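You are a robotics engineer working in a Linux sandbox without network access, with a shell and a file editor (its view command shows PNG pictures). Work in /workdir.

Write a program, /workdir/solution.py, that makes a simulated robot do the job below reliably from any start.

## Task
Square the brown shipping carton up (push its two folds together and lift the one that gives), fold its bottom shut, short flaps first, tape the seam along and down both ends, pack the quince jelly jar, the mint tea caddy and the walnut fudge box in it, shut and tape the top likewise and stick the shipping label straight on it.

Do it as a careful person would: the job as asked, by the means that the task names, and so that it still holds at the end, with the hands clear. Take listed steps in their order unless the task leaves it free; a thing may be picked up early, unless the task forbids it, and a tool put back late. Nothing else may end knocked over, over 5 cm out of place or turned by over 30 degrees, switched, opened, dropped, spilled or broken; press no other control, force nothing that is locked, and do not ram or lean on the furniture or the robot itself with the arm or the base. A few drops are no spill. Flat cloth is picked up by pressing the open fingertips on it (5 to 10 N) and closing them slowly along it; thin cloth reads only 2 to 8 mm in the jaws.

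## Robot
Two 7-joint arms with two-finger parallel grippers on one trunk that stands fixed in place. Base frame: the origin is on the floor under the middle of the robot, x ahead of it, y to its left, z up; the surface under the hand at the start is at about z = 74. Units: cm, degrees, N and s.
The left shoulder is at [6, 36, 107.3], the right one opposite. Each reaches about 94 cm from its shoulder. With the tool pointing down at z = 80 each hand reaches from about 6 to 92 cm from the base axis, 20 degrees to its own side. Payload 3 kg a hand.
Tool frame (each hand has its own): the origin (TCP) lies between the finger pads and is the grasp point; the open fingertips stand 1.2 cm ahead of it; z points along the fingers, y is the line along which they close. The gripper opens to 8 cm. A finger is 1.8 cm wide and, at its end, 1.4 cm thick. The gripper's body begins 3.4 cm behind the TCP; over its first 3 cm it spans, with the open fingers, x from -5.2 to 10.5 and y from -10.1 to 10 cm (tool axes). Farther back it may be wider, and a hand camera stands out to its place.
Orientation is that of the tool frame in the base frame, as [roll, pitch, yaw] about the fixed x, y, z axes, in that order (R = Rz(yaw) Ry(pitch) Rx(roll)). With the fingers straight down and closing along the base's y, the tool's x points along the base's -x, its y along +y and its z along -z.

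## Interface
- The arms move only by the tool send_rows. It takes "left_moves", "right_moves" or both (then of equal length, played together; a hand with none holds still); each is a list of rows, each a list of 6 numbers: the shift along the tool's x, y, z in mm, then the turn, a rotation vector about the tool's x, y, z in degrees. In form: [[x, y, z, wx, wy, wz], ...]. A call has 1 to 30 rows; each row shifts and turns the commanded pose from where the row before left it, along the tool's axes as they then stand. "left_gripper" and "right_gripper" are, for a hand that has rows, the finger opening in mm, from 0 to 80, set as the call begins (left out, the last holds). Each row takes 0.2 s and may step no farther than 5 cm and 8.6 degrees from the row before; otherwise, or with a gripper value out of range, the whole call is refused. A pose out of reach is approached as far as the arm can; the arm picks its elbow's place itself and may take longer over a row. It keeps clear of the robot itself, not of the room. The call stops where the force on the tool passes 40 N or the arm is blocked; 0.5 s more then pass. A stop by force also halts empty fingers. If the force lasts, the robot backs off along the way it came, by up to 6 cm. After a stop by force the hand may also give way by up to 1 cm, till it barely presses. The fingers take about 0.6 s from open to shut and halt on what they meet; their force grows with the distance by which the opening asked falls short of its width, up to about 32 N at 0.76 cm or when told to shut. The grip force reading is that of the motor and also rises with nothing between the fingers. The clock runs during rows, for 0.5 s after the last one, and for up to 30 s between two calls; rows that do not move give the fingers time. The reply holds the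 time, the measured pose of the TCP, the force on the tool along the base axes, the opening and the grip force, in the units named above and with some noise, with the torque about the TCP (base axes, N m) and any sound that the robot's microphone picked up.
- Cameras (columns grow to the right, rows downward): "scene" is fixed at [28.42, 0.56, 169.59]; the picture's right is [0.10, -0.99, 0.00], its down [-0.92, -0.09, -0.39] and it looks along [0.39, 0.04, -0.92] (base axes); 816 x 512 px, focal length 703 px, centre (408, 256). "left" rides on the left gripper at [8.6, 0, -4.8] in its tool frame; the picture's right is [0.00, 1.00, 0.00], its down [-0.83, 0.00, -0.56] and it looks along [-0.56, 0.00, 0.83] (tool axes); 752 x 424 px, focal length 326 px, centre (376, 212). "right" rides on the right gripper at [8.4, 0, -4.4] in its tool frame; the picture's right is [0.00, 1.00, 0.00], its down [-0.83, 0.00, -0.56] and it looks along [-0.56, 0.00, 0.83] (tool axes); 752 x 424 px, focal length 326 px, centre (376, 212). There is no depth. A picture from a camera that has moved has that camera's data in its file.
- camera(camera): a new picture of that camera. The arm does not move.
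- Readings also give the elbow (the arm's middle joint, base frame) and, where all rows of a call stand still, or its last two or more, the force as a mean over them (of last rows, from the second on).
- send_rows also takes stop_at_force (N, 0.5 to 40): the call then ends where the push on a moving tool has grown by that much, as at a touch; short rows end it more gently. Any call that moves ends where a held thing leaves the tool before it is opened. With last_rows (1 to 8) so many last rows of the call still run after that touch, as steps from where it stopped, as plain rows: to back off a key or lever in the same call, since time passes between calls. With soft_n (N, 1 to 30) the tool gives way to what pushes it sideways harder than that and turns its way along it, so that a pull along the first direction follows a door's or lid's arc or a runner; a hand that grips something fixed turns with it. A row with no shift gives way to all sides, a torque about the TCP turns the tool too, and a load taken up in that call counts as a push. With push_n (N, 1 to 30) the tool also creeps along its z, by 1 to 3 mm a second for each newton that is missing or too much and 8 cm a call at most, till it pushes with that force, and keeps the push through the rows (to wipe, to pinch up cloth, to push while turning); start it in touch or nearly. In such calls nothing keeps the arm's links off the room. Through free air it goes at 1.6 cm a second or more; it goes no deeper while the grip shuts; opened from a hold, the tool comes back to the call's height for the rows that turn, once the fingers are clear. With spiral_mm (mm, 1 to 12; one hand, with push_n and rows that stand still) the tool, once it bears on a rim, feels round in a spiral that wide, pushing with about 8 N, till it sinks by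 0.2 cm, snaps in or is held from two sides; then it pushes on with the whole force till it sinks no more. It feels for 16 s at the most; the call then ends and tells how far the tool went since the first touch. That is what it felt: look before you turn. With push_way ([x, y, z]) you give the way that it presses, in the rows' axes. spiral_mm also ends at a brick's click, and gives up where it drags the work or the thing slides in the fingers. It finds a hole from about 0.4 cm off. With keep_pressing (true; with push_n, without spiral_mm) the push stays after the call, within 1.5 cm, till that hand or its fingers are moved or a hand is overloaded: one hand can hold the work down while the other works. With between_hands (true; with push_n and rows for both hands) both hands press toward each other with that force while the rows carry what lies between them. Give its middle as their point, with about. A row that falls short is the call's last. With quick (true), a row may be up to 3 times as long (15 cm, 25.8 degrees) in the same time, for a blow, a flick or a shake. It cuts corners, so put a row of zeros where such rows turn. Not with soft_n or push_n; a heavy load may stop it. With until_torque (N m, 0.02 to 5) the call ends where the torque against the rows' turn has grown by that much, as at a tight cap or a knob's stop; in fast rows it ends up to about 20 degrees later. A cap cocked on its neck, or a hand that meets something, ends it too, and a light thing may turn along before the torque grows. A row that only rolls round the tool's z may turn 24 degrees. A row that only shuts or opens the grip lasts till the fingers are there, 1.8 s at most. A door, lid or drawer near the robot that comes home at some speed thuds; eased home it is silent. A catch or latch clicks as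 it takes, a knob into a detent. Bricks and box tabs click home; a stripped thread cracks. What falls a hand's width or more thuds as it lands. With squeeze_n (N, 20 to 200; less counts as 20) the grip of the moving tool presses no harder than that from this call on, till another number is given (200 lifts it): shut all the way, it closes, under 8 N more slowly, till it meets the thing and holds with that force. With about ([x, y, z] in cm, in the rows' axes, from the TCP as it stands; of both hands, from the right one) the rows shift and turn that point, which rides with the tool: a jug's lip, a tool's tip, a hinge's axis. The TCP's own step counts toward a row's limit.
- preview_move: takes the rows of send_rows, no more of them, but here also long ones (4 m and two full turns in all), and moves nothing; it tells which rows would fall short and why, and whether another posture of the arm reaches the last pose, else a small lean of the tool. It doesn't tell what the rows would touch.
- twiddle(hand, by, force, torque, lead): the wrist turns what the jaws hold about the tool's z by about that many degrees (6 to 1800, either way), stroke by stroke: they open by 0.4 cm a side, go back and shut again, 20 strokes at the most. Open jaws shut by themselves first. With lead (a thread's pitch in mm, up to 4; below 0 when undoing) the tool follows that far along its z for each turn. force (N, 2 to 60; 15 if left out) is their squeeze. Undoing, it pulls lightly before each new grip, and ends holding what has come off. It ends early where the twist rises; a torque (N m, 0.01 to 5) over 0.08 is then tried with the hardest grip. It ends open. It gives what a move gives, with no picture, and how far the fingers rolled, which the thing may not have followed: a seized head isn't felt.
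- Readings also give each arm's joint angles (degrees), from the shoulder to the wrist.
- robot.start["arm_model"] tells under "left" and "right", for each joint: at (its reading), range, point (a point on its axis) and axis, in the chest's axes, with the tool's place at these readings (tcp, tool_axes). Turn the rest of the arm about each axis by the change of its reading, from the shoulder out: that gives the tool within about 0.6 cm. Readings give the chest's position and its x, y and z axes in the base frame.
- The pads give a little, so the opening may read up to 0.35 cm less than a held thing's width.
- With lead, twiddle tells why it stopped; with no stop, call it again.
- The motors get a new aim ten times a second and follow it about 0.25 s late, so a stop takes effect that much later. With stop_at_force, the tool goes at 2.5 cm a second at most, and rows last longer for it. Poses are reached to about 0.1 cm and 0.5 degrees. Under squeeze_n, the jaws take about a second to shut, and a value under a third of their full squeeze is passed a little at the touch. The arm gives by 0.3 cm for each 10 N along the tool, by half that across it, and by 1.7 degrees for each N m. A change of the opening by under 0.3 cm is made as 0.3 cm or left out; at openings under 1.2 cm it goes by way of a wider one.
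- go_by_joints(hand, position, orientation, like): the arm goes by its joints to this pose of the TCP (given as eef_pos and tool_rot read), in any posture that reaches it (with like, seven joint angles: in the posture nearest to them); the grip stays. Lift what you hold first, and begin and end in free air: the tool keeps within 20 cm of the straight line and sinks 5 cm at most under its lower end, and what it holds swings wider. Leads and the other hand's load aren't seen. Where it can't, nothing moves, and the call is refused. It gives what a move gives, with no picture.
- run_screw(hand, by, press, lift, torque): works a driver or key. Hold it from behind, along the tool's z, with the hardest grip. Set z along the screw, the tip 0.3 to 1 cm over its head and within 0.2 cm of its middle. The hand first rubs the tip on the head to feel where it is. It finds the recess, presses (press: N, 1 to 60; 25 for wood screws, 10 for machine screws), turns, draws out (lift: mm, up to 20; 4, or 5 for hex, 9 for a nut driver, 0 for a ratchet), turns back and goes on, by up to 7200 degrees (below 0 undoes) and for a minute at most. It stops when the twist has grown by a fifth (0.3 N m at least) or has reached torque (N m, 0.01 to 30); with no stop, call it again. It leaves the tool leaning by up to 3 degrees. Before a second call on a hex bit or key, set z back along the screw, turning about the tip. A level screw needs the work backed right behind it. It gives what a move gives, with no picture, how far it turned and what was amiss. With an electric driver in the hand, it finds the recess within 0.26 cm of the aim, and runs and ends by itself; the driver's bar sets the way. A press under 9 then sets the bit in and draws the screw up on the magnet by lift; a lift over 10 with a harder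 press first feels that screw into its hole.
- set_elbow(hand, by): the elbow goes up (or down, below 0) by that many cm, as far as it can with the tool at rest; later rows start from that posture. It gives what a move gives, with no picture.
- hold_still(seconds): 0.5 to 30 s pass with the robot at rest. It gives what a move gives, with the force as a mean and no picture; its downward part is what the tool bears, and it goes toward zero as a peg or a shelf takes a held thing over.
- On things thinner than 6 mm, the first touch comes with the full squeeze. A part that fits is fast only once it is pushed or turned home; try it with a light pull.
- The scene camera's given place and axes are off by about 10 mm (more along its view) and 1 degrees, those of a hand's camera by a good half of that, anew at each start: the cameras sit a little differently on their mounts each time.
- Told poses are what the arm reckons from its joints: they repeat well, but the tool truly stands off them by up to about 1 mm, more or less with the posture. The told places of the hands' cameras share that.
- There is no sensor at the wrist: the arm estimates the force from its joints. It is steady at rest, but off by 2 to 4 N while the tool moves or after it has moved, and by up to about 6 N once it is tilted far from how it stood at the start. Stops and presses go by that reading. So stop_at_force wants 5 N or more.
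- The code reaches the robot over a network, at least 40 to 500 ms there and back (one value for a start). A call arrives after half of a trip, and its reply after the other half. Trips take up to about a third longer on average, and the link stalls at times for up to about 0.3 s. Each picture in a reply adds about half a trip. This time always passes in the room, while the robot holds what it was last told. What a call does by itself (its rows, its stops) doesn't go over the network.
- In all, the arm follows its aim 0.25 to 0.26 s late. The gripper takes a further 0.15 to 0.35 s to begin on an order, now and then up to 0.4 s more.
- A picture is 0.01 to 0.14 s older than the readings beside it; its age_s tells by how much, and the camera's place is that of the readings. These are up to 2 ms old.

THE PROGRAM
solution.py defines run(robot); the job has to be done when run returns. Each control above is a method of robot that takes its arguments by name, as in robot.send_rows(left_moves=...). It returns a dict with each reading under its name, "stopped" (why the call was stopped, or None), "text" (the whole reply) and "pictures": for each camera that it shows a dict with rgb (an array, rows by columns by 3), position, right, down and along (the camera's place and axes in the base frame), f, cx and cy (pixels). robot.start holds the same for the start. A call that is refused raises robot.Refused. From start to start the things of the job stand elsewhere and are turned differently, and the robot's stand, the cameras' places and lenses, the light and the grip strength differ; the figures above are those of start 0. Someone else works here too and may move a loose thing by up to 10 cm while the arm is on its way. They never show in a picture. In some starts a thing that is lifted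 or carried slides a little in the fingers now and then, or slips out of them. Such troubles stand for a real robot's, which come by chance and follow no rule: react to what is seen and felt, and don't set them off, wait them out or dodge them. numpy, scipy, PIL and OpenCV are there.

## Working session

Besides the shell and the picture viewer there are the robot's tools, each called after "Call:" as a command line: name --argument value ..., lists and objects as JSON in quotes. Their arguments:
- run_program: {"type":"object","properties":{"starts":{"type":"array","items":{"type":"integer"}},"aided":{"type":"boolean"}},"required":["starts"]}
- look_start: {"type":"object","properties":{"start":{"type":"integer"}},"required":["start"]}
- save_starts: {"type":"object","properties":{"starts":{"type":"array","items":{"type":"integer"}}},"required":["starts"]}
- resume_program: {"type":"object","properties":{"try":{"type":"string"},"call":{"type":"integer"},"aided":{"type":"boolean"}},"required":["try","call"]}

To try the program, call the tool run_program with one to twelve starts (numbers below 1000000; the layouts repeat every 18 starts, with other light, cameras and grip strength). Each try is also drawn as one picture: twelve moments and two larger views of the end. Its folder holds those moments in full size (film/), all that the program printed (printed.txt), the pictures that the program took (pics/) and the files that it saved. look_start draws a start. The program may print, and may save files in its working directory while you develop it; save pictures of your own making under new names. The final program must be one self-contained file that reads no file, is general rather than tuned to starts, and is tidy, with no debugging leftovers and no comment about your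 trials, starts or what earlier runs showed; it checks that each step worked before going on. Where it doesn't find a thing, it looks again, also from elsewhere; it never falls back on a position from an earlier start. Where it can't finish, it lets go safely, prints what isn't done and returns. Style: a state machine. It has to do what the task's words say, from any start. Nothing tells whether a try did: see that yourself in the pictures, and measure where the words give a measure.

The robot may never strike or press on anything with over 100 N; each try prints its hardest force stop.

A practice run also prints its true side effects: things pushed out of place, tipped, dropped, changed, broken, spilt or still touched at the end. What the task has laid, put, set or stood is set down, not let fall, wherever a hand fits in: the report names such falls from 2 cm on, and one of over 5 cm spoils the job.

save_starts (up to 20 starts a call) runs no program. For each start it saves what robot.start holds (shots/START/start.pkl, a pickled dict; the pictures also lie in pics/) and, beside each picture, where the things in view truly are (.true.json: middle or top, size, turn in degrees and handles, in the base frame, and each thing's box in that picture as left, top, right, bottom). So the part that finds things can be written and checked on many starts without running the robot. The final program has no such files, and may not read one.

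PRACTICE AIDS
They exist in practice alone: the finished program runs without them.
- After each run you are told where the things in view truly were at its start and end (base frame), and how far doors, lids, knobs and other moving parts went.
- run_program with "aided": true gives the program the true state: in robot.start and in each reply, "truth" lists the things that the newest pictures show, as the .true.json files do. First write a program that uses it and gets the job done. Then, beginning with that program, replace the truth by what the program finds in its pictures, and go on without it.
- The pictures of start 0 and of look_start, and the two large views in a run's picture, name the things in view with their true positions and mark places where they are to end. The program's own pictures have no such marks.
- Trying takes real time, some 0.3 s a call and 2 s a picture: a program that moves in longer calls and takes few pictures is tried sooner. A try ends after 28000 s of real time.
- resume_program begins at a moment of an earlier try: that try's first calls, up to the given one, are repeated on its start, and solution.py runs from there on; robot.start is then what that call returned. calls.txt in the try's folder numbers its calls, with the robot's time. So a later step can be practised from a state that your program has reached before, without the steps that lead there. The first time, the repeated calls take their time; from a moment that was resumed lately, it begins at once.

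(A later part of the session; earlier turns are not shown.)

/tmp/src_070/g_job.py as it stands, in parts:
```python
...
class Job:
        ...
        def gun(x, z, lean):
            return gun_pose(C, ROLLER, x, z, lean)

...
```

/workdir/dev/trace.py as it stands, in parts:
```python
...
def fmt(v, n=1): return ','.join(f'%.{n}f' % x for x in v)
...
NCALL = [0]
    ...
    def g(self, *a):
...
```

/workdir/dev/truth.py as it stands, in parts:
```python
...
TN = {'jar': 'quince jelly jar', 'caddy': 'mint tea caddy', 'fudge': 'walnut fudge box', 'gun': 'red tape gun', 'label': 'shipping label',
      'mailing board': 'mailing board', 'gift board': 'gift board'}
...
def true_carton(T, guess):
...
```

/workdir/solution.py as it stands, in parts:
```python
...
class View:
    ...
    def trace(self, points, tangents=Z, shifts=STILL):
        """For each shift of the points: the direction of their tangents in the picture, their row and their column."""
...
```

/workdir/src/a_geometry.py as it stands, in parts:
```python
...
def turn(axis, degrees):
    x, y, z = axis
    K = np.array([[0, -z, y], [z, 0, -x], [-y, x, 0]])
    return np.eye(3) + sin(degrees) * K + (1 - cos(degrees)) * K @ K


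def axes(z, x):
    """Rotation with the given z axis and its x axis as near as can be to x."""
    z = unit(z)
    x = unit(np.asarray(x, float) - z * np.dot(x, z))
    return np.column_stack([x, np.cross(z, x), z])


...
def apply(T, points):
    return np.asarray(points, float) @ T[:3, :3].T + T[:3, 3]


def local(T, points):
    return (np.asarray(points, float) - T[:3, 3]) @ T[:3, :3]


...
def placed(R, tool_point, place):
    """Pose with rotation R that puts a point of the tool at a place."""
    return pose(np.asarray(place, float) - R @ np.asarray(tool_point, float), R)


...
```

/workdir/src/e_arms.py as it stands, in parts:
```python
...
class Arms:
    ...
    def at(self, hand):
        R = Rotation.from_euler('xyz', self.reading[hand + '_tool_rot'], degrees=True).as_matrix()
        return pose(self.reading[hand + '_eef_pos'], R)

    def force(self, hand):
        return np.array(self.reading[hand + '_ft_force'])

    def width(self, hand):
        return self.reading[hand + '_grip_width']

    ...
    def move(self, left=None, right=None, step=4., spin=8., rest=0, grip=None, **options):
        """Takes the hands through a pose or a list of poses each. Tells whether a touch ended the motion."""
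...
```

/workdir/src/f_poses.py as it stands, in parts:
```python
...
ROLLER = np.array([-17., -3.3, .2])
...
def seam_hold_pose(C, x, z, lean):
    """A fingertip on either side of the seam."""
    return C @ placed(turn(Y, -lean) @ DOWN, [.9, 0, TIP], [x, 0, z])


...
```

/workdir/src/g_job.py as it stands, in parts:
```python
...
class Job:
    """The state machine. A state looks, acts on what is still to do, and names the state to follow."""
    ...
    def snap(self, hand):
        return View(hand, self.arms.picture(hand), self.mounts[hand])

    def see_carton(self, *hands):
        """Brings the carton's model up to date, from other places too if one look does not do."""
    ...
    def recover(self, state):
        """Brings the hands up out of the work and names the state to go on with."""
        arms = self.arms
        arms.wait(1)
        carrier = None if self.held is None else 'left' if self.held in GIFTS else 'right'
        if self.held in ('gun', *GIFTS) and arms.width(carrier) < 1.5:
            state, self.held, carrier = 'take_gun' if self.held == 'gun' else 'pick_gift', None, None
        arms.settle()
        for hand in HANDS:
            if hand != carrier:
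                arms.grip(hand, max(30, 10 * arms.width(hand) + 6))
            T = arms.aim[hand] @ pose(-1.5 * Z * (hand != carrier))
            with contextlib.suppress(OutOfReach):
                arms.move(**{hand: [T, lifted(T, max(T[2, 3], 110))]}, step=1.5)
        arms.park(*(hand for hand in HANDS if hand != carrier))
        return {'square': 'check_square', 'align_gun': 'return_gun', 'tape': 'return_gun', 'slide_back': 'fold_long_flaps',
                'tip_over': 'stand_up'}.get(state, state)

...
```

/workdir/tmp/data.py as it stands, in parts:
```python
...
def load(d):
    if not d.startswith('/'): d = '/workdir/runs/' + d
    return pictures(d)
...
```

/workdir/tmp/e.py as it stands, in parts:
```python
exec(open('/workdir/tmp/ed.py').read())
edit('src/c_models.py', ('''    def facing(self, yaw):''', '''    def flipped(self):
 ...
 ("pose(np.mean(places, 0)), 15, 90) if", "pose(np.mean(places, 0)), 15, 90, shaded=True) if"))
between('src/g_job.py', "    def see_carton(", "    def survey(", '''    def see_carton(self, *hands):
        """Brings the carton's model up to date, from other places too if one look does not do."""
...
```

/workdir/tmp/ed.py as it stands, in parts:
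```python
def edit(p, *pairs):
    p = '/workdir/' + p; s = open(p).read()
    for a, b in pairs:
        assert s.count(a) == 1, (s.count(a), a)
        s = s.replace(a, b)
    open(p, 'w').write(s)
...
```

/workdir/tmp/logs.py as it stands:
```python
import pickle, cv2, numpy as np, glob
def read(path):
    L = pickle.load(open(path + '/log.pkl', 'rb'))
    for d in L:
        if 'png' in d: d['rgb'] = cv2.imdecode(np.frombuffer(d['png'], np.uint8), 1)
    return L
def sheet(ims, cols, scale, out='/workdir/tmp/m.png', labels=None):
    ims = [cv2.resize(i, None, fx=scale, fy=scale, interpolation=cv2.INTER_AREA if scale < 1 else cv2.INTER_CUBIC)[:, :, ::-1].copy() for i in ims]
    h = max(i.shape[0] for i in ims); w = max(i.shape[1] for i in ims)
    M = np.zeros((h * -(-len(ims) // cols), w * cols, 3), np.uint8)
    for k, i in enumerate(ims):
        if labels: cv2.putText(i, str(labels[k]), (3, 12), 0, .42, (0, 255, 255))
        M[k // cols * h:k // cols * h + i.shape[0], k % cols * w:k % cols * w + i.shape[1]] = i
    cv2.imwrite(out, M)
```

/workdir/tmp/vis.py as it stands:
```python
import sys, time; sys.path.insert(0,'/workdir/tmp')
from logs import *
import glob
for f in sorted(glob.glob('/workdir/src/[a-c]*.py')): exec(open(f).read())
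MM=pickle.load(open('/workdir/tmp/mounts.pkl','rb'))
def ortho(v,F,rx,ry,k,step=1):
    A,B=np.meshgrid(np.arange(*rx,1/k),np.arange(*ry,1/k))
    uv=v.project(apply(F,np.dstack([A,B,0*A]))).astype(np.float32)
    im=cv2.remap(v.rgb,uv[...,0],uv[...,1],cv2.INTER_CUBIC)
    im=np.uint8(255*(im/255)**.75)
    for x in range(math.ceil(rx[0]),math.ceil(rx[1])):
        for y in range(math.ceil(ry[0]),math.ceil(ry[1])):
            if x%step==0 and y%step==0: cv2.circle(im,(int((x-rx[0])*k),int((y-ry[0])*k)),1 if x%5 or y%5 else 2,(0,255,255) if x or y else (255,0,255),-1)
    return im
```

```bash
cd /workdir && cat tmp/legs.py; cat tmp/snd.py; cat dev/trace.py dev/shadow.py; ls runs | tail -25; du -sh runs; df -h /workdir | tail -1
```

```text
import sys; sys.path.insert(0,'/workdir/tmp')
from vis import *
from pics import pictures, rgb
exec(open('/workdir/dev/truth.py').read())
ims=[];labels=[]
for d in sorted(glob.glob(f'/workdir/runs/{sys.argv[1]}*')):
    L=pictures(d)
    f=[f for f in L['finds'] if f['kind']=='carton' and f['state']=='spread_flaps']
    if not f: continue
    f=f[0]; c=Carton([0,0],0,False); vars(c).update(f['out']); c=c.facing(90)
    for k,s in ((0,1),(1,-1)):
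        p=L['pictures'][f['views'][k]]; v=View(p['hand'],dict(p,rgb=rgb(p)),L['mounts'][p['hand']])
        F=c.T@pose([11.35*s,0,0],np.column_stack([s*Y,-Z,-s*X]))
        ims.append(ortho(v,F,(-8,8),(-5,6.5),16,step=1)); labels.append(d[-2:]+p['hand'])
sheet(ims,6,1,labels=labels)
import sys, glob, re, collections
C = collections.defaultdict(list); N = collections.Counter()
for d in sum((sorted(glob.glob('/workdir/runs/' + g)) for g in sys.argv[1:]), []):
    try: src = open(d + '/solution.py').read().split('\n'); T = open(d + '/trace.txt')
    except OSError: continue
    for l in T:
        m = re.match(r' #(\d+) \d+s (\w+):(\d+).* e-?\d+ (.*?)(STOP|$)', l)
        if not m: continue
        k = m[2] + ' ' + src[int(m[3]) - 1].strip()[:60]; N[k] += 1
        for s in set(m[4].split()) & {'snap', 'thud', 'crack', 'click', 'knock'}: C[k, s].append(d[-11:-8] + '/' + d[-2:] + '#' + m[1])
for (k, s), v in C.items(): print(s, len(v), '/', N[k], k, v[:5] if len(v) < 12 else '')


# ---- dev: logging
import pickle, sys, time
LOG = dict(pictures=[], finds=[]); TRACE = open('trace.txt', 'w'); JOB = []
def note(*a): print(*a, file=TRACE, flush=True)
def fmt(v, n=1): return ','.join(f'%.{n}f' % x for x in v)
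_call, _snap, _init = Arms.call, Job.snap, Job.__init__
NCALL = [0]
def call(self, control, **a):
    n = len(self.sounds); NCALL[0] += 1
    try: s = _call(self, control, **a)
    except Setback as e:
        note('   REFUSED', control, e); raise
    r = self.reading; f = sys._getframe(1)
    while f.f_back and not isinstance(f.f_locals.get('self'), Job): f = f.f_back
    hands = [h for h in HANDS if h + '_moves' in a or a.get('hand') == h] or HANDS
    note(' #%d %.0fs %s:%d' % (NCALL[0], r['t'], f.f_code.co_name, f.f_lineno), 'JUMP' * (control == 'go_by_joints'), *[f"{h[0].upper()} {fmt(r[h + '_eef_pos'])} F{fmt(r[h + '_ft_force'], 0)} w{r[h + '_grip_width']:.2f} q{fmt(r[h + '_joint angles'], 0)} e{r[h + '_elbow'][1]:.0f}" for h in hands],
         *self.sounds[n:], 'STOP ' + s[:150] if s else '', *[l[:140] for l in r['text'].split('\n') if 'reach' in l or 'short' in l])
    return s
def snap(self, hand):
    r = self.arms.robot.camera(camera=hand); p = r['pictures'][hand]; NCALL[0] += 1
    v = View(hand, p, self.mounts[hand]); v.truth = r.get('truth'); v.tool = self.arms.at(hand); v.index = len(LOG['pictures'])
    LOG['pictures'].append(dict({k: x for k, x in p.items() if k != 'rgb'}, hand=hand, truth=v.truth, tool=v.tool, width=self.arms.width(hand), state=STATE[0], call=NCALL[0],
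                                other=self.arms.at('left' if hand == 'right' else 'right')))
    return v
def init(self, robot):
    _init(self, robot); JOB[:] = [self]
Arms.call, Job.snap, Job.__init__ = call, snap, init
STATE = ['']
def dump():
    j = JOB[0]; LOG['mounts'] = j.mounts
    pickle.dump(LOG, open('log.pkl', 'wb'))
def plain(x): return copy.deepcopy(vars(x)) if isinstance(x, Carton) else x
SAVES = {}
def traced(name):
    f = getattr(Job, name)
    def g(self, *a):
        if name != 'recover':
            STATE[0] = name
            SAVES[NCALL[0]] = name, copy.deepcopy({k: plain(v) for k, v in vars(self).items() if k not in ('arms', 'views')})
            LOG['saves'] = SAVES
        note('==', name, self.visit, 'after call', NCALL[0])
        try: return f(self, *a)
        except Setback as e:
            note('!! SETBACK', name, str(e)[:200]); print('!', name, '#%d' % NCALL[0], str(e)[:90]); raise
        finally: dump()
    setattr(Job, name, g)
for _n in STATES_DEV: traced(_n)
def peek(job):
    T = {}
    for cam in ('left', 'right', 'scene'):
        T.update({t['name']: t for t in job.arms.robot.camera(camera=cam).get('truth') or []}); NCALL[0] += 1
    return show(true_carton(T, job.carton)) + ' FL' + fmt(job.arms.force('left'), 0) + ' FR' + fmt(job.arms.force('right'), 0)


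# ---- dev: real vision, logged beside the truth if there is any
_fc, _ft, _it = find_carton, find_thing, is_taped
LAST, _bo = [0], borne_out
def borne_out(m, views):
    s = _bo(m, views); LAST[0] = s, merit(m, views, 2)[1][0]
    return s
def logged(kind, views, guess, out, text):
    LOG['finds'].append(dict(kind=kind, views=[v.index for v in views], guess=plain(guess), out=plain(out), state=STATE[0])); note('   >', kind, text)
    return out
def find_carton(views, guess, *a):
    t0 = time.time(); c = _fc(views, guess, *a); M = merged(views); text = show(c) + (' sh%.2f' % borne_out(c, views) if c else '') + ' t%.0f' % (time.time() - t0)
    t = M and true_carton(M, c or guess)
    if t:
        text += '  TRUE ' + show(t)
        if c is None or np.linalg.norm(c.place - t.place) > .4 or abs(wrap(c.yaw - t.yaw)) > 1.5 or abs(c.flaps[0] - t.flaps[0])[1::2].max() > 8: print('? carton', STATE[0], '#%d' % NCALL[0], text)
        inside = [f"{n} {fmt(local(t.T, M[TN[n]]['centre']))} t{M[TN[n]].get('tilt')}" for n in GIFTS if TN[n] in M and np.linalg.norm(M[TN[n]]['centre'][:2] - t.place) < 14]
        if inside and STATE[0] == 'fold_long_flaps': note('   > gifts', *inside)
    elif c is None: print('? carton None', STATE[0], '#%d' % NCALL[0])
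    return logged('carton', views, guess, c, text)
def find_thing(name, views, guess, *a, **k):
    T = _ft(name, views, guess, *a, **k); U = true_thing(name, merged(views))
    text = ('None' if T is None else '%s y%.1f' % (fmt(T[:3, 3]), yaw_of(T))) + ' sh%.2f col%.2f' % LAST[0]
    if U is not None: text += '  TRUE %s y%.1f t%s' % (fmt(U[:2, 3]), yaw_of(U), merged(views)[TN[name]].get('tilt'))
    if T is None or U is not None and np.linalg.norm(T[:2, 3] - U[:2, 3]) > .5: print('?', name, STATE[0], '#%d' % NCALL[0], text)
    if STATE[0] == 'check_label' and T is not None: c = JOB[0].carton; print('label', fmt(local(c.T, T[:3, 3])[:2]), '%.1f' % wrap(yaw_of(T) - c.yaw, 180))
    return logged(name, views, guess, T, text)
def is_taped(views, carton):
    r = _it(views, carton)
    if not r: print('? tape')
    return logged('tape', views, carton, r, r)
_tape, _fs = Job.tape, find_sag
def find_sag(view, tool):
    s = _fs(view, tool); r = true_roller(merged([view]), tool); note('   > sag', s, r is not None and fmt(r))
    if s is None or abs(s) > 2.5: print('sag', s and round(s, 1), '#%d' % NCALL[0])
    return s
def roller_note(job):
    if job.arms.robot.start.get('truth'):
        v = job.snap('right'); r = true_roller(merged([v]), v.tool); note('   > roller', r is not None and fmt(r), 'sag %.1f' % job.sag)
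        if r is None or abs(r - ROLLER - (17 * sin(job.sag) + .2) * Z).max() > .65: print('? roller', '#%d' % NCALL[0], r)
def tape(self):
    roller_note(self); r = _tape(self); roller_note(self)
    return r
Job.tape = tape
069_start26
069_start28
069_start32
069_start33
069_start35
070_start20
070_start24
070_start27
070_start29
070_start30
070_start31
070_start34
070_start36
071_start30
072_start37
072_start38
072_start39
072_start40
072_start42
072_start43
072_start47
072_start48
072_start49
072_start52
073_start38
1.9G	runs
/dev/vda        252G  3.4G   78G   5% /
```

```bash
cd /workdir && export OMP_NUM_THREADS=1 && python3 tmp/legs.py 072 && ls -la tmp/m.png; sed -n 1,40p tmp/pics.py
```

```text
-rw-r--r-- 1 agent agent 901185 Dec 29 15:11 tmp/m.png
"""pics.py RUNGLOB STATE_REGEX [cols scale hand]: sheet of the program's pictures"""
import sys, glob, re, pickle; sys.path.insert(0, '/workdir/tmp')
from logs import *
def pictures(d):
    L = pickle.load(open(d + '/log.pkl', 'rb')); files = sorted(f for f in glob.glob(d + '/pics/*.png') if not f.split('/')[-1].startswith('000_'))
    assert len(files) >= len(L['pictures']), (len(files), len(L['pictures']))
    for p, f in zip(L['pictures'], sorted(files, key=lambda f: int(f.split('/')[-1].split('_')[0]))): p['file'] = f; assert p['hand'] in f
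    return L
def rgb(p): return cv2.imread(p['file'])[:, :, ::-1].copy()
if __name__ == '__main__':
    ims, labels = [], []
    for d in sorted(glob.glob(f'/workdir/runs/{sys.argv[1]}')):
        for i, p in enumerate(pictures(d)['pictures']):
            if re.search(sys.argv[2], p['state']) and (len(sys.argv) < 6 or p['hand'][0] == sys.argv[5]): ims.append(rgb(p)); labels.append(f"{d.split('/')[-1]} {i} {p['state']}")
    sheet(ims, int(sys.argv[3]), float(sys.argv[4]), labels=labels); print(len(ims))
```

View /workdir/tmp/m.png

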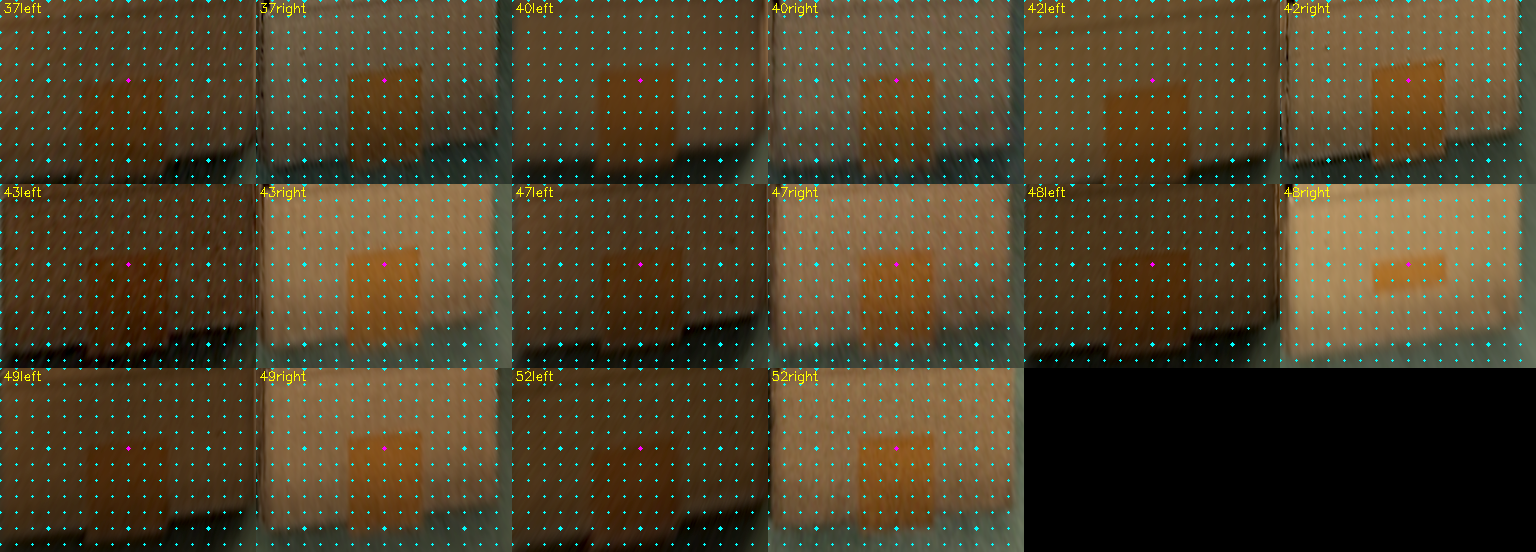

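```bash
cd /workdir && export OMP_NUM_THREADS=1 && python3 tmp/snd.py '070*' '072*' '073*' | cut -c1-220; grep -E '^ #(1(0[6-9]|1[0-9]|2[0-2])) ' runs/072_start48/trace.txt | sed 's/ q[-0-9,]* e-*[0-9]*//g' | cut -c1-170; grep -E 'roller' runs/072_start48/trace.txt runs/073_start38/trace.txt  runs/072_start38/trace.txt runs/072_start40/trace.txt runs/072_start49/trace.txt
```

```text
snap 23 / 24 tape arms.move(right=[gun(-15, 8, 60), gun(-12, 14, 20)], spin=5) 
snap 4 / 30 tape arms.stroke('right', -2.9 * Z, ahead, force, idle, step=.25, ['070/20#420', '070/27#337', '070/30#400', '072/52#329']
snap 2 / 46 tape arms.move(right=gun(x, .65, -10), step=.3, rest=2) ['070/27#320', '072/40#363']
snap 1 / 105 recover arms.move(**{hand: [T, lifted(T, max(T[2, 3], 110))]}, step= ['070/30#350']
snap 4 / 34 tape arms.move(right=gun(10.4, 4.5, -6), step=.2, stop_at_force=6 ['072/38#290', '072/48#117', '072/48#336', '073/38#115']
thud 1 / 43 tape arms.move(right=gun(-12.4, 7.3, 60), step=.6, spin=4) ['072/38#297']
snap 1 / 43 tape arms.move(right=gun(-12.4, 7.3, 60), step=.6, spin=4) ['072/38#297']
snap 9 / 41 return_gun arms.move(right=GUN_CARRY) ['072/39#129', '072/39#175', '072/39#221', '072/39#267', '072/39#313']
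snap 1 / 46 tape arms.move(right=gun(x, 4.6, -10), step=.35) ['072/40#364']
thud 1 / 41 return_gun arms.move(right=GUN_CARRY) ['073/38#136']
 #106 299s look:920  L 51.1,9.0,115.6 F1,1,0 w7.96 
 #108 302s tape:1236  L 52.0,-6.2,104.2 F2,3,1 w7.96 
 #109 306s tape:1237  L 52.0,-6.2,95.5 F2,3,6 w7.96 
 #110 308s tape:1238  L 51.9,-6.2,94.8 F3,4,6 w3.94 
 #111 309s tape:1239  L 51.9,-6.2,93.4 F3,3,14 w3.85 
 #112 311s tape:1240  R 80.2,-5.8,111.9 F2,-1,-5 w2.21 
 #113 313s tape:1242  R 80.3,-5.8,103.7 F1,0,-3 w2.21 
 #114 316s tape:1244  R 77.6,-6.0,103.6 F4,-1,-4 w2.23 rip 
 #115 320s tape:1245  R 77.5,-6.0,107.5 F6,-1,-5 w2.26 
 #116 325s tape:1251  R 74.8,-6.0,110.9 F0,1,-5 w2.21 
 #117 327s tape:1253  R 74.8,-5.9,109.9 F1,-0,-2 w2.21 snap rip STOP stopped in row 8 (right hand): the force on the tool changed by as much as was asked; the commanded p
 #118 328s tape:1254  L 51.9,-6.3,93.4 F6,3,14 w3.98 
 #119 335s tape:1255  R 64.4,-6.1,109.8 F2,-0,4 w2.21 rip rip rip 
 #120 337s tape:1256  L 49.8,-6.3,96.7 F3,2,-1 w3.98 
 #121 340s tape:1257  L 52.0,34.0,112.9 F1,1,2 w7.96 
 #122 347s tape:1258  R 53.9,-6.4,109.8 F2,0,3 w2.21 rip rip rip 
runs/072_start48/trace.txt:   > roller -16.9,-3.3,0.8
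runs/072_start48/trace.txt:   > roller -16.7,-3.3,1.5
runs/072_start48/trace.txt:   > roller -16.8,-3.3,0.6
runs/072_start48/trace.txt:   > roller -16.6,-3.3,0.7
runs/073_start38/trace.txt:   > roller -17.1,-3.3,0.8 sag 0.9
runs/073_start38/trace.txt:   > roller -17.1,-3.3,0.5 sag 0.9
runs/072_start38/trace.txt:   > roller -16.9,-3.3,6.3
runs/072_start38/trace.txt:   > roller -17.1,-3.3,2.3
runs/072_start38/trace.txt:   > roller -16.9,-3.3,6.4
runs/072_start38/trace.txt:   > roller -16.9,-3.3,6.5
runs/072_start38/trace.txt:   > roller -17.0,-3.3,0.5
runs/072_start40/trace.txt:   > roller -17.1,-3.3,0.2
runs/072_start40/trace.txt:   > roller -17.2,-3.3,0.3
runs/072_start40/trace.txt:   > roller -17.3,-3.3,0.1
runs/072_start40/trace.txt:   > roller -17.1,-3.3,0.2
runs/072_start40/trace.txt:   > roller -17.2,-3.3,0.2
runs/072_start49/trace.txt:   > roller -17.1,-3.3,0.3
runs/072_start49/trace.txt:   > roller -17.3,-3.3,0.3
runs/072_start49/trace.txt:   > roller -17.0,-3.3,0.4
runs/072_start49/trace.txt:   > roller -17.1,-3.3,0.5
```

```bash
cd /workdir && grep -E '^ #(3(2[6-9]|3[0-9]|40)) ' runs/072_start48/trace.txt | sed 's/ q[-0-9,]* e-*[0-9]*//g' | cut -c1-170; echo; grep -E '^ #(3(5[8-9]|6[0-9]|70)) ' runs/072_start40/trace.txt | sed 's/ q[-0-9,]* e-*[0-9]*//g' | cut -c1-170; echo;  grep -E '^ #(1(0[6-9]|1[0-9]|2[0-2])) ' runs/072_start49/trace.txt | sed 's/ q[-0-9,]* e-*[0-9]*//g' | cut -c1-170; ls runs/072_start48 runs/072_start48/film; cat runs/072_start48/printed.txt | head
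```

```text
 #327 892s tape:1236  L 52.1,-5.6,96.8 F3,3,2 w8.00 
 #328 896s tape:1237  L 52.0,-5.7,88.1 F2,3,8 w8.00 
 #329 898s tape:1238  L 52.1,-5.7,87.3 F2,3,6 w4.06 
 #330 900s tape:1239  L 52.1,-5.7,86.0 F2,2,14 w3.92 
 #331 902s tape:1240  R 80.6,-6.0,104.7 F-0,-1,-5 w2.21 
 #332 904s tape:1242  R 80.6,-6.0,96.3 F1,-0,-4 w2.21 
 #333 907s tape:1244  R 77.9,-6.0,96.4 F6,1,-2 w2.23 rip 
 #334 910s tape:1245  R 77.8,-6.0,100.2 F4,-1,-6 w2.23 
 #335 915s tape:1251  R 75.3,-5.9,103.6 F2,0,-4 w2.21 
 #336 918s tape:1253  R 75.3,-5.9,102.4 F1,-1,-0 w2.21 snap rip STOP stopped in row 9 (right hand): the force on the tool changed by as much as was asked; the commanded p
 #337 919s tape:1254  L 52.1,-5.7,86.0 F3,4,14 w3.99 
 #338 925s tape:1255  R 64.9,-5.9,102.3 F4,-2,4 w2.21 rip rip rip 
 #339 928s tape:1256  L 50.0,-5.6,89.4 F1,3,1 w4.00 
 #340 931s tape:1257  L 52.0,34.0,112.9 F2,1,0 w8.00 

 #358 980s tape:1237  L 51.8,4.9,88.0 F-0,-1,7 w7.99 
 #359 982s tape:1238  L 51.9,4.9,87.2 F2,-0,6 w3.98 
 #360 984s tape:1239  L 51.9,4.8,86.0 F0,0,17 w3.89 
 #361 986s tape:1240  R 80.3,4.5,104.3 F-2,0,-3 w2.19 
 #362 988s tape:1242  R 80.3,4.5,96.0 F-2,0,-4 w2.19 
 #363 991s tape:1244  R 77.6,4.5,96.0 F5,2,-2 w2.24 rip snap rip 
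 #364 994s tape:1245  R 77.6,4.5,99.9 F4,0,-3 w2.24 snap rip rip 
 #365 1000s tape:1251  R 75.0,4.5,103.2 F-2,0,-4 w2.19 
 #366 1002s tape:1253  R 74.9,4.6,102.6 F-2,1,-1 w2.19 rip STOP stopped in row 6 (right hand): the force on the tool changed by as much as was asked; the commanded pose n
 #367 1003s tape:1254  L 51.8,4.8,86.0 F4,4,16 w4.00 
 #368 1010s tape:1255  R 64.5,4.5,102.6 F0,0,4 w2.19 rip rip rip 
 #369 1012s tape:1256  L 49.7,4.7,89.4 F2,-1,2 w4.00 
 #370 1015s tape:1257  L 52.1,34.0,112.9 F1,-3,2 w8.01 

 #106 273s tape:1236  L 55.9,-5.5,104.2 F-1,2,-1 w7.97 
 #107 277s tape:1237  L 55.9,-5.4,95.5 F-2,0,4 w7.97 
 #108 278s tape:1238  L 56.0,-5.5,94.8 F-2,0,6 w3.96 
 #109 280s tape:1239  L 55.9,-5.5,93.4 F-2,0,10 w3.89 
 #110 282s tape:1240  R 84.4,-8.1,111.9 F-2,-0,-8 w2.21 
 #111 285s tape:1242  R 84.3,-8.0,103.5 F-0,-0,-10 w2.21 
 #112 288s tape:1244  R 81.7,-7.9,103.6 F6,1,-9 w2.23 rip 
 #113 291s tape:1245  R 81.7,-8.0,107.5 F4,1,-11 w2.23 rip rip 
 #114 296s tape:1251  R 79.0,-7.5,110.8 F0,-0,-8 w2.21 
 #115 298s tape:1253  R 79.0,-7.5,110.0 F-0,0,-6 w2.21 rip STOP stopped in row 8 (right hand): the force on the tool changed by as much as was asked; the commanded pose n
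 #116 299s tape:1254  L 55.9,-5.5,93.3 F-0,0,9 w3.98 
 #117 306s tape:1255  R 68.6,-6.7,110.0 F3,1,-0 w2.21 rip rip rip 
 #118 308s tape:1256  L 53.9,-5.3,96.8 F0,-1,-2 w3.98 
 #119 311s tape:1257  L 52.1,34.0,112.8 F-1,1,-1 w7.97 
 #120 314s tape:1257 JUMP L 52.0,34.0,113.0 F0,-0,-0 w7.97 
 #121 320s tape:1258  R 58.0,-5.7,110.0 F1,1,-0 w2.21 rip rip rip 
 #122 321s tape:1259  R 58.0,-5.7,110.9 F-0,1,-9 w2.21 
runs/072_start48:
calls.txt
film
film.png
log.pkl
pics
printed.txt
solution.py
trace.txt

runs/072_start48/film:
00_0s.png
01_52s.png
02_82s.png
03_135s.png
04_189s.png
05_240s.png
06_347s.png
07_430s.png
08_600s.png
09_837s.png
10_928s.png
11_1086s.png
? roller #105 [-16.9089046   -3.3          0.80710291]
? roller #137 [-16.67549957  -3.3          1.49995864]
! pick_gift #215 the fingers missed the caddy
label -0.2,-3.8 0.2
The carton is packed, taped and labelled.
```

```bash
cd /workdir && cat > tmp/far.py <<'E'
import sys, glob, re
for d in sum((sorted(glob.glob('/workdir/runs/' + g)) for g in sys.argv[1:]), []):
    try: src = open(d + '/solution.py').read().split('\n'); T = open(d + '/trace.txt').read().split('\n')
    except OSError: continue
    out = ''
    for l in T:
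        if '> sag' in l or '> roller' in l: sag = l.split()[-1]
        m = re.match(r' #(\d+) \d+s tape:(\d+)  R (\S+) F(\S+) w(\S+) q\S+ e-?\d+ ?(.*?)(STOP|$)', l)
        if not m: continue
        s = src[int(m[2]) - 1]; F = [int(x) for x in m[4].split(',')]; snd = ''.join(w[0] for w in m[6].split())
        if 'gun(14.5, .65' in s: out += f"{d[-11:-8]}/{d[-2:]}#{m[1]} idle {F[0]:2d}"
        elif 'gun(x, .65' in s: out += f" press {F[0]:2d} w{m[5]} {snd:4s}"
        elif 'gun(x, 4.6' in s: out += f" rise {F[0]:2d} w{m[5]} {snd:4s}"
        elif 'gun(12.9' in s: out += f" round {snd:2s}"
        elif 'gun(10.4, 4.5' in s: print(out, 'down', snd); out = ''
E
python3 tmp/far.py '069*' '070*' '072*' '073*'
```

```text
069/19#109 idle -4 round rr round    down r
069/19#312 idle -5 round rr round    down r
069/21#112 idle  4 round rr round    down r
069/21#330 idle  5 round rr round    down r
069/22#109 idle -3 round rr round    down r
069/22#326 idle -2 round rr round    down r
069/23#109 idle -4 round rr round    down r
069/23#312 idle -5 round rr round    down r
069/25#113 idle -4 round rr round    down r
069/25#318 idle -2 round rr round    down r
069/26#109 idle -2 round rr round    down r
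069/26#315 idle -2 round rr round    down r
069/28#120 idle  0 round rr round    down r
069/28#326 idle  2 round rr round    down r
069/32#120 idle  0 round rr round    down r
069/32#323 idle  1 round rr round    down r
069/33#118 idle  0 round rr round    down r
069/33#319 idle  0 round rr round    down r
069/35#108 idle  0 round rr round    down r
069/35#309 idle -1 round rr round    down r
070/20#108 idle  1 press  6 w2.21 r    rise  6 w2.21 rr   round    down r
070/20#402 idle  0 press  9 w2.24 r    rise  5 w2.24 rr   round    down r
070/27#110 idle -1 press  7 w2.24 r    rise  4 w2.24 rr   round    down r
070/27#319 idle -1 press  5 w2.24 rsrsr rise  4 w2.24 rr   round    down r
070/30#112 idle -1 press  4 w2.22 r    rise  2 w2.23 rr   round    down r
070/30#334 idle -4 press  3 w2.21 r    rise  2 w2.22 rr   round    down r
070/30#382 idle -3 press  4 w2.22 r    rise  1 w2.23 rr   round    down r
072/37#109 idle -4 press  1 w2.23 r    rise  0 w2.23 rr   round    down r
072/37#314 idle -3 press  2 w2.23 r    rise  3 w2.25 rr   round    down r
072/38#109 idle -2 press  2 w2.30      rise  1 w2.30     072/38#112 idle -2 press  3 w2.35      rise  1 w2.35     072/38#115 idle -2 press  3 w2.40      rise  0 w2.42     072/38#153 idle -2 press  3 w2.23      rise -1 w2.23     072/38#156 idle -2 press  2 w2.30      rise  1 w2.30     072/38#159 idle -2 press  2 w2.35      rise  0 w2.35     072/38#197 idle -1 press  1 w2.25      rise  0 w2.25     072/38#200 idle -2 press  2 w2.30      rise  2 w2.30     072/38#203 idle -1 press  1 w2.35      rise  1 w2.38     072/38#241 idle -4 press  2 w2.25      rise  0 w2.25     072/38#244 idle -3 press  1 w2.30      rise  2 w2.30     072/38#247 idle -2 press  2 w2.38      rise  2 w2.38     072/38#286 idle -3 press  2 w2.25 r    rise  0 w2.25      round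    down sr
072/39#112 idle  1 press  8 w2.21 r    rise  7 w2.21 rr   round    down r
072/39#158 idle  0 press  7 w2.21 r    rise  7 w2.23 rr   round    down r
072/39#204 idle  0 press  8 w2.21 r    rise  6 w2.23 rr   round    down r
072/39#250 idle  0 press  7 w2.21 r    rise  7 w2.21 rr   round    down r
072/39#296 idle  0 press  7 w2.21 r    rise  5 w2.21 rr   round    down r
072/40#108 idle -1 press  4 w2.23 r    rise  3 w2.23 rr   round    down r
072/40#154 idle -2 press  5 w2.23 r    rise  3 w2.24 rr   round    down r
072/40#362 idle -2 press  5 w2.24 rsr  rise  4 w2.24 srr  round    down r
072/42#111 idle -5 press  3 w2.22 r    rise  1 w2.26 rr   round    down r
072/42#312 idle -5 press  1 w2.22 r    rise  1 w2.22 rr   round    down r
072/42#369 idle -6 press  2 w2.22 r    rise  2 w2.26 rr   round    down r
072/43#113 idle -2 press  6 w2.24 r    rise  5 w2.24 rr   round    down r
072/43#159 idle -2 press  5 w2.24 r    rise  4 w2.24 rr   round    down r
072/43#367 idle  0 press  6 w2.24 r    rise  7 w2.24 rr   round    down r
072/47#111 idle  0 press  4 w2.23 r    rise  3 w2.23 rr   round    down r
072/47#157 idle -2 press  3 w2.23 r    rise  3 w2.25 rr   round    down r
072/47#360 idle -1 press  4 w2.23 r    rise  3 w2.25 rr   round    down r
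072/48#113 idle  1 press  4 w2.23 r    rise  6 w2.26      round    down sr
072/48#332 idle  1 press  6 w2.23 r    rise  4 w2.23      round    down sr
072/49#111 idle  0 press  6 w2.23 r    rise  4 w2.23 rr   round    down r
072/49#328 idle -2 press  5 w2.23 r    rise  5 w2.23 rr   round    down r
072/52#108 idle  2 press  7 w2.24 r    rise  7 w2.24 rr   round    down r
072/52#310 idle  2 press  6 w2.21 r    rise  5 w2.24 rr   round    down r
073/38#111 idle -3 press  1 w2.25 r    rise  1 w2.25      round    down sr
```

```bash
cd /workdir && cat dev/truth.py; ls dev; grep -n '^==' runs/072_start48/trace.txt | head -20; python3 - <<'E'
import pickle
L=pickle.load(open('/workdir/runs/072_start48/log.pkl','rb'))
for p in L['pictures']:
    if p['state']=='tape':
        print(p['call'], p['hand'])
        for t in p['truth']:
            if 'gun' in t['name'] or 'tape' in t['name']: print('  ', t)
        break
E
```

```text
# ---- dev: truth -> models
CN = 'brown shipping carton'
TN = {'jar': 'quince jelly jar', 'caddy': 'mint tea caddy', 'fudge': 'walnut fudge box', 'gun': 'red tape gun', 'label': 'shipping label',
      'mailing board': 'mailing board', 'gift board': 'gift board'}
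def merged(views):
    return {t['name']: t for v in views for t in v.truth or []}
def true_thing(name, T):
    t = T.get(TN[name])
    if not t: return None
    return level([*t['centre'][:2], TABLE], wrap(t['yaw'] + {'gun': 0, 'label': 90, 'mailing board': 90}.get(name, -90)))
def true_K(T):
    g = lambda n: T.get((CN + ' ' + n).strip())
    al = [180 - g(n)['now'] if n[0] == 'b' else g(n)['now'] for n in ('left wall', 'right wall', 'back wall') if g(n)]
    al = float(np.mean(al)) if al else 90.
    d = np.array([-cos(al), sin(al), 0]); n = np.array([sin(al), cos(al), 0])
    W = {'front': -7.5 * d - .175 * Y, 'back': 7.5 * d + .175 * Y, 'left': 11 * X + .175 * n, 'right': -11 * X - .175 * n}
    P, Q, F = [], [], {}
    for w, p in W.items():
        t = g('' if w == 'front' else w + ' wall')
        if t: P.append(p); Q.append(t['centre'])
        for e, s in (('top', 1), ('bottom', -1)):
            t = g(f'{w} {e} flap')
            if t: P.append(p + Z * s * (5.1 if w in ('front', 'back') else 4.7)); Q.append(t['pivot']); F[w, s] = t['now']
    if len(P) < 3: return None
    P, Q = np.array(P), np.array(Q, float)
    R = Rotation.align_vectors(Q - Q.mean(0), P - P.mean(0))[0].as_matrix()
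    return pose(Q.mean(0) - R @ P.mean(0), R), al, F
def true_carton(T, guess):
    k = true_K(T)
    if k is None: return None
    K, al, F = k; best = None
    for sx, sy in itertools.product((1, -1), repeat=2):
        sz = sx * sy; R = K[:3, :3] * [sx, sy, sz]; skew = al if sx * sy < 0 else 180 - al
        for lying in (False, True):
            M = R @ turn(Z, skew - 90) @ turn(Y, 90) if lying else R
            if M[2, 2] < cos(9): continue
            c = guess.changed(place=K[:2, 3].copy(), yaw=yaw_of(M), lying=lying, skew=skew)
            for e, s in enumerate((sz, -sz)):
                for i, w in enumerate((('left', 'right')[sx < 0], ('back', 'front')[sy < 0], ('right', 'left')[sx < 0], ('front', 'back')[sy < 0])):
                    if (w, s) in F: c.flaps[e, i] = F[w, s]
            c.top_first = sz > 0; c.height = K[2, 3]
            cost = abs(wrap(c.yaw - guess.yaw))
            if best is None or cost < best[0]: best = cost, c
def true_roller(T, tool):
    g = T.get(TN['gun'])
    if not g: return None
    c, h = local(tool, g['centre']), local(tool, g['handles'][0])
    return ROLLER + [c[0] + 3.1, 0, c[2] + (c[2] - h[2]) * 14.6 / 9.4]
def show(c):
    if c is None: return 'None'
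    return '%s %.1f,%.1f y%.1f s%.0f %s/%s' % ('LY' if c.lying else 'ST', *c.place, c.yaw, c.skew, *(','.join('%.0f' % a for a in f) for f in c.flaps))
aided.py
blk.py
c1.py
c2.py
c3.py
d1.py
e1.py
e2.py
e3.py
e4.py
e5.py
e6.py
e7.py
e8.py
f1.py
f2.py
f3.py
f4.py
f5.py
f6.py
f7.py
f8.py
g1.py
g2.py
h1.py
h2.py
h3.py
h4.py
h5.py
h6.py
kin.py
l1.py
l2.py
lib0.py
lib1.py
lib2.py
p1.py
q1.py
q2.py
q3.py
q4.py
q5.py
q6.py
q7.py
s1.py
s2.py
s3.py
s4.py
shadow.py
t1.py
t2.py
t3.py
t4.py
t5.py
t6.py
t7.py
tools.py
trace.py
truth.py
x1.py
1:== survey 0 after call 0
15:== lay_out 0 after call 13
25:== lay_out 1 after call 23
28:== square 0 after call 26
48:== check_square 0 after call 45
53:== stand_up 0 after call 50
63:== fold_short_flaps 0 after call 59
75:== fold_short_flaps 1 after call 71
78:== fold_long_flaps 0 after call 74
86:== fold_long_flaps 1 after call 81
98:== fold_long_flaps 2 after call 93
101:== take_gun 0 after call 96
111:== tape 0 after call 105
144:== return_gun 0 after call 137
152:== check_tape 0 after call 144
156:== tip_over 0 after call 147
165:== stand_up 0 after call 155
177:== spread_flaps 0 after call 167
189:== spread_flaps 1 after call 179
201:== spread_flaps 2 after call 191
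107 left
   {'name': 'red tape gun', 'centre': [63.7, -19.5, 110.0], 'size': [30.7, 12.5, 5.8], 'yaw': 68.0, 'tilt': 91, 'foot_top_z': [94.6, 125.5], 'handles': [[61.9, -19.7, 119.3]]}
```

```bash
cd /workdir && export OMP_NUM_THREADS=1 && cat tmp/ed.py && python3 - <<'E'
exec(open('tmp/ed.py').read())
edit('src/g_job.py', ("""            state, self.held, carrier = 'take_gun' if self.held == 'gun' else 'pick_gift', None, None
""", """            state, self.held, carrier = 'check_tape' if self.held == 'gun' else 'pick_gift', None, None
"""))
E
cat > dev/u1.py <<'E'

def report(job, tag):
    r = job.arms.robot.camera(camera='scene'); NCALL[0] += 1
    T = {t['name']: t for t in r['truth']}; tool = job.arms.at('right'); g = T.get(TN['gun']); c = true_carton(T, job.carton)
    C = job.carton.T
    print(tag, 'F', fmt(job.arms.force('right'), 0), 'w', job.arms.width('right'), job.arms.sounds, 'gun', g and fmt(local(tool, g['centre']), 2), g and fmt(local(tool, g['handles'][0]), 2), g and (g['yaw'], g['tilt']),
          'roller', fmt(local(C, apply(tool, ROLLER)), 2), 'carton', c and fmt(local(C, c.T[:3, 3]), 2), 'tq', fmt(job.arms.reading['right_wrist_torque'], 2))
    job.arms.sounds = []
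def tape(self):
    arms = self.arms; self.sag = 0
    self.see_carton('left')
    C = self.carton.T
    ahead, gun = C[:3, 0], functools.partial(gun_pose, C, self.sag)
    arms.move(left=seam_hold_pose(C, -8, 16, 35), grip=80)
    arms.move(left=seam_hold_pose(C, -8, 7, 35), step=.6)
    arms.move(left=seam_hold_pose(C, -8, 6.2, 35), step=.3, rest=2, grip=40)
    arms.move(left=seam_hold_pose(C, -8, 4.5, 35), step=.3)
    arms.move(right=gun(14.5, 9, -10))
    for x in (11.7, 11.2):
        arms.move(right=gun(14.5, .65, -10), step=1.5, rest=2); report(self, 'free')
        arms.move(right=gun(x, .65, -10), step=.3, rest=2); report(self, 'press')
        for z in (1.6, 2.6, 3.6, 4.6):
            arms.move(right=gun(x, z, -10), step=.35); report(self, 'rise')
        arms.move(right=gun(14.5, 4.6, -10), step=.5); report(self, 'off')
    sys.exit()
Job.tape = tape
E
python3 build.py shadow dev/u1.py --resume 072_start48 105
```

```text
def edit(p, *pairs):
    p = '/workdir/' + p; s = open(p).read()
    for a, b in pairs:
        assert s.count(a) == 1, (s.count(a), a)
        s = s.replace(a, b)
    open(p, 'w').write(s)
def between(p, a, b, new):
    p = '/workdir/' + p; s = open(p).read(); i = s.index(a); j = s.index(b, i)
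    open(p, 'w').write(s[:i] + new + s[j:])
shadow 1715 lines
```

Call:
resume_program --try "072_start48" --call 105 --aided true

```text
start 48: the program ran to its end; ended at 344 s after 37 calls; force stops 0; side effects: pc gun is still touched; pc carton back bottom is still touched; pc carton front bottom is still touched; picture: runs/074_start48/film.png
truly, at the start (base frame, cm): brown shipping carton middle [64.2, 1.5, 74.2], turned -90.0 degrees; quince jelly jar middle [54.6, 23.6, 78.7], turned -88.0 degrees; brown shipping carton inside top [59.7, 1.5, 81.8], turned -90.0 degrees; mint tea caddy middle [64.1, 23.9, 78.9], turned -88.0 degrees; walnut fudge box middle [73.6, 24.3, 77.2], turned -88.0 degrees; shipping label middle [72.0, -34.3, 82.7], turned -94.0 degrees; brown shipping carton back bottom flap middle [55.3, -13.5, 75.1], turned to 0.0 degrees (shut 90.0, open 0.0); gift board middle [64.1, 24.0, 74.6], turned -88.0 degrees; brown shipping carton back wall middle [64.2, -13.5, 75.1], turned to 178.0 degrees (shut 90.0, open 0.0); brown shipping carton left bottom flap middle [55.7, 5.0, 74.8], turned to 0.0 degrees (shut 90.0, open 0.0); brown shipping carton front bottom flap middle [55.3, 1.5, 74.2], turned to 0.0 degrees (shut 90.0, open 0.0); brown shipping carton left wall middle [64.2, 5.0, 74.8], turned to 2.0 degrees (shut 90.0, open 0.0); brown shipping carton back top flap middle [73.1, -13.5, 75.1], turned to 0.0 degrees (shut 90.0, open 0.0); label feeder middle [74.6, -34.5, 78.9], turned -94.0 degrees; mailing board middle [64.5, -40.9, 74.6], turned -94.0 degrees; brown shipping carton left top flap middle [72.7, 5.0, 74.8], turned to 0.0 degrees (shut 90.0, open 0.0)
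truly, at the end (base frame, cm): brown shipping carton middle [60.0, 1.6, 86.6], turned -180.0 degrees; quince jelly jar middle [54.6, 23.6, 78.7], turned -88.0 degrees; brown shipping carton inside top [60.0, -6.1, 91.1], turned -180.0 degrees; mint tea caddy middle [64.1, 23.9, 78.9], turned -88.0 degrees; walnut fudge box middle [73.6, 24.3, 77.2], turned -88.0 degrees; shipping label middle [72.0, -34.3, 82.7], turned -94.0 degrees; brown shipping carton right bottom flap middle [52.3, -6.2, 91.2], turned to 91.3 degrees (shut 90.0, open 0.0); red tape gun middle [81.4, -5.7, 104.1], turned 178.0 degrees; brown shipping carton right wall middle [48.5, -6.1, 86.6], turned to 87.4 degrees (shut 90.0, open 0.0); brown shipping carton back bottom flap middle [59.3, -9.9, 91.7], turned to 90.3 degrees (shut 90.0, open 0.0); brown shipping carton front bottom flap middle [60.0, -2.2, 91.7], turned to 90.4 degrees (shut 90.0, open 0.0); brown shipping carton back wall middle [59.3, -13.7, 86.6], turned to 92.6 degrees (shut 90.0, open 0.0); brown shipping carton left bottom flap middle [67.0, -5.9, 91.1], turned to 92.7 degrees (shut 90.0, open 0.0); brown shipping carton right top flap middle [48.5, -6.1, 78.2], turned to 0.3 degrees (shut 90.0, open 0.0); brown shipping carton front top flap middle [60.0, 1.6, 77.8], turned to 0.5 degrees (shut 90.0, open 0.0); brown shipping carton left wall middle [70.8, -6.0, 86.6], turned to 87.4 degrees (shut 90.0, open 0.0)
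truly, parts that move: brown shipping carton back bottom flap turns from 90 (shut) to 0 (open) degrees: 0 at the start, -1.4 to 90.3 on the way, 90.3 at the end; brown shipping carton back wall turns from 90 (shut) to 0 (open) degrees: 178 at the start, 45 to 178 on the way, 92.6 at the end; brown shipping carton left bottom flap turns from 90 (shut) to 0 (open) degrees: 0 at the start, -1.6 to 153 on the way, 92.7 at the end; brown shipping carton front bottom flap turns from 90 (shut) to 0 (open) degrees: 0 at the start, -2.1 to 90.4 on the way, 90.4 at the end; brown shipping carton left wall turns from 90 (shut) to 0 (open) degrees: 2 at the start, 2 to 135 on the way, 87.4 at the end; brown shipping carton back top flap turns from 90 (shut) to 0 (open) degrees: 0 at the start, 0 to 1.1 on the way, 1 at the end; brown shipping carton left top flap turns from 90 (shut) to 0 (open) degrees: 0 at the start, 0 to 0 on the way, 0 at the end; brown shipping carton front top flap turns from 90 (shut) to 0 (open) degrees: 0 at the start, 0 to 1.2 on the way, 0.5 at the end
free F 1,-1,-4 w 2.21 [] gun -3.00,1.74,0.39 6.35,0.00,0.28 (176.0, 91) roller 14.52,-0.09,0.67 carton -0.06,0.09,0.00 tq -0.74,-0.21,0.72
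press F 5,-2,-6 w 2.23 ['rip'] gun -2.96,1.81,0.44 6.34,-0.22,0.22 (174.0, 91) roller 12.21,-0.19,0.49 carton -0.10,0.09,0.00 tq -0.53,-0.75,0.65
rise F 3,-2,-4 w 2.23 [] gun -2.98,1.84,0.41 6.31,-0.24,0.29 (175.0, 91) roller 12.11,-0.17,1.55 carton -0.06,0.05,0.00 tq -0.90,-0.59,0.47
rise F 3,1,-3 w 2.23 [] gun -2.92,1.82,0.39 6.37,-0.26,0.26 (175.0, 91) roller 12.12,-0.18,2.49 carton -0.06,0.05,0.00 tq -0.95,-0.59,0.58
rise F 2,1,-5 w 2.23 [] gun -2.97,1.84,0.34 6.32,-0.24,0.22 (175.0, 91) roller 12.11,-0.21,3.54 carton -0.06,0.05,0.00 tq -0.64,-0.61,0.35
rise F 4,0,-5 w 2.23 [] gun -3.02,1.77,0.43 6.28,-0.21,0.31 (175.0, 91) roller 12.09,-0.19,4.48 carton -0.06,0.05,0.00 tq -0.84,-0.49,0.49
off F 1,0,-4 w 2.21 [] gun -3.03,1.66,0.47 6.31,-0.07,0.26 (176.0, 91) roller 14.50,-0.09,4.59 carton -0.06,0.05,0.00 tq -0.81,0.00,0.75
free F 2,-1,-4 w 2.21 [] gun -3.01,1.68,0.39 6.33,-0.06,0.28 (176.0, 91) roller 14.48,-0.09,0.67 carton -0.06,0.03,0.00 tq -0.76,-0.03,0.96
press F 7,-2,-4 w 2.29 [] gun -3.06,1.91,0.40 6.19,-0.45,0.26 (175.0, 91) roller 11.58,-0.16,0.63 carton -0.06,0.01,0.00 tq -0.45,-0.65,0.93
rise F 6,1,-4 w 2.29 [] gun -3.00,1.89,0.40 6.24,-0.50,0.25 (176.0, 90) roller 11.55,-0.20,1.49 carton -0.06,0.03,0.00 tq -0.79,-0.47,0.79
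rise F 5,-0,-6 w 2.29 [] gun -2.96,1.92,0.39 6.28,-0.47,0.24 (176.0, 90) roller 11.51,-0.19,2.56 carton -0.07,0.03,0.00 tq -0.77,-0.63,0.54
rise F 5,-0,-4 w 2.29 [] gun -3.01,1.92,0.39 6.22,-0.49,0.24 (176.0, 90) roller 11.50,-0.18,3.52 carton -0.09,0.03,0.00 tq -0.89,-0.64,0.66
rise F 5,-0,-4 w 2.29 [] gun -2.97,1.94,0.39 6.17,-0.45,0.23 (175.0, 90) roller 11.47,-0.16,4.58 carton -0.09,0.03,0.00 tq -0.78,-0.73,0.69
off F 1,-1,-5 w 2.21 [] gun -3.25,1.70,0.43 6.18,-0.09,0.28 (177.0, 91) roller 14.33,-0.14,4.65 carton -0.06,0.03,0.00 tq -0.60,0.03,0.73
```

```bash
cd /workdir && export OMP_NUM_THREADS=1 && python3 - <<'E'
s=open('dev/u1.py').read()
i=s.index("    for x in (11.7, 11.2):"); j=s.index("    sys.exit()")
s=s[:i]+'''    print('skew', self.carton.skew)
    for yaw, lean, roll in VARIANTS:
        def g(x, z):
            R = turn(Z, yaw) @ turn(X, roll) @ turn(Y, -lean) @ axes(Y, Z)
            return C @ placed(R, ROLLER, [x, 0, z])
        arms.move(right=g(14.5, .65), step=1.5, rest=2)
        arms.move(right=g(11.6, .65), step=.3, rest=2); report(self, 'press %s' % ((yaw, lean, roll),)); self.snap('right')
        arms.move(right=g(11.6, 4.6), step=.35); report(self, 'rise'); self.snap('right')
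        arms.move(right=g(14.5, 4.6), step=.5)
'''+s[j:]
s=s.replace("def tape(self):","VARIANTS = [(0, -10, 0), (3, -10, 0), (-3, -10, 0), (0, -18, 0), (0, -10, 2), (0, -10, -2)]\ndef tape(self):")
s=s.replace("'carton', c and fmt(local(C, c.T[:3, 3]), 2), 'tq', fmt(job.arms.reading['right_wrist_torque'], 2))", "c and '%.1f' % c.skew)")
open('dev/u1.py','w').write(s)
E
python3 build.py shadow dev/u1.py --resume 072_start48 105
```

```text
shadow 1719 lines
```

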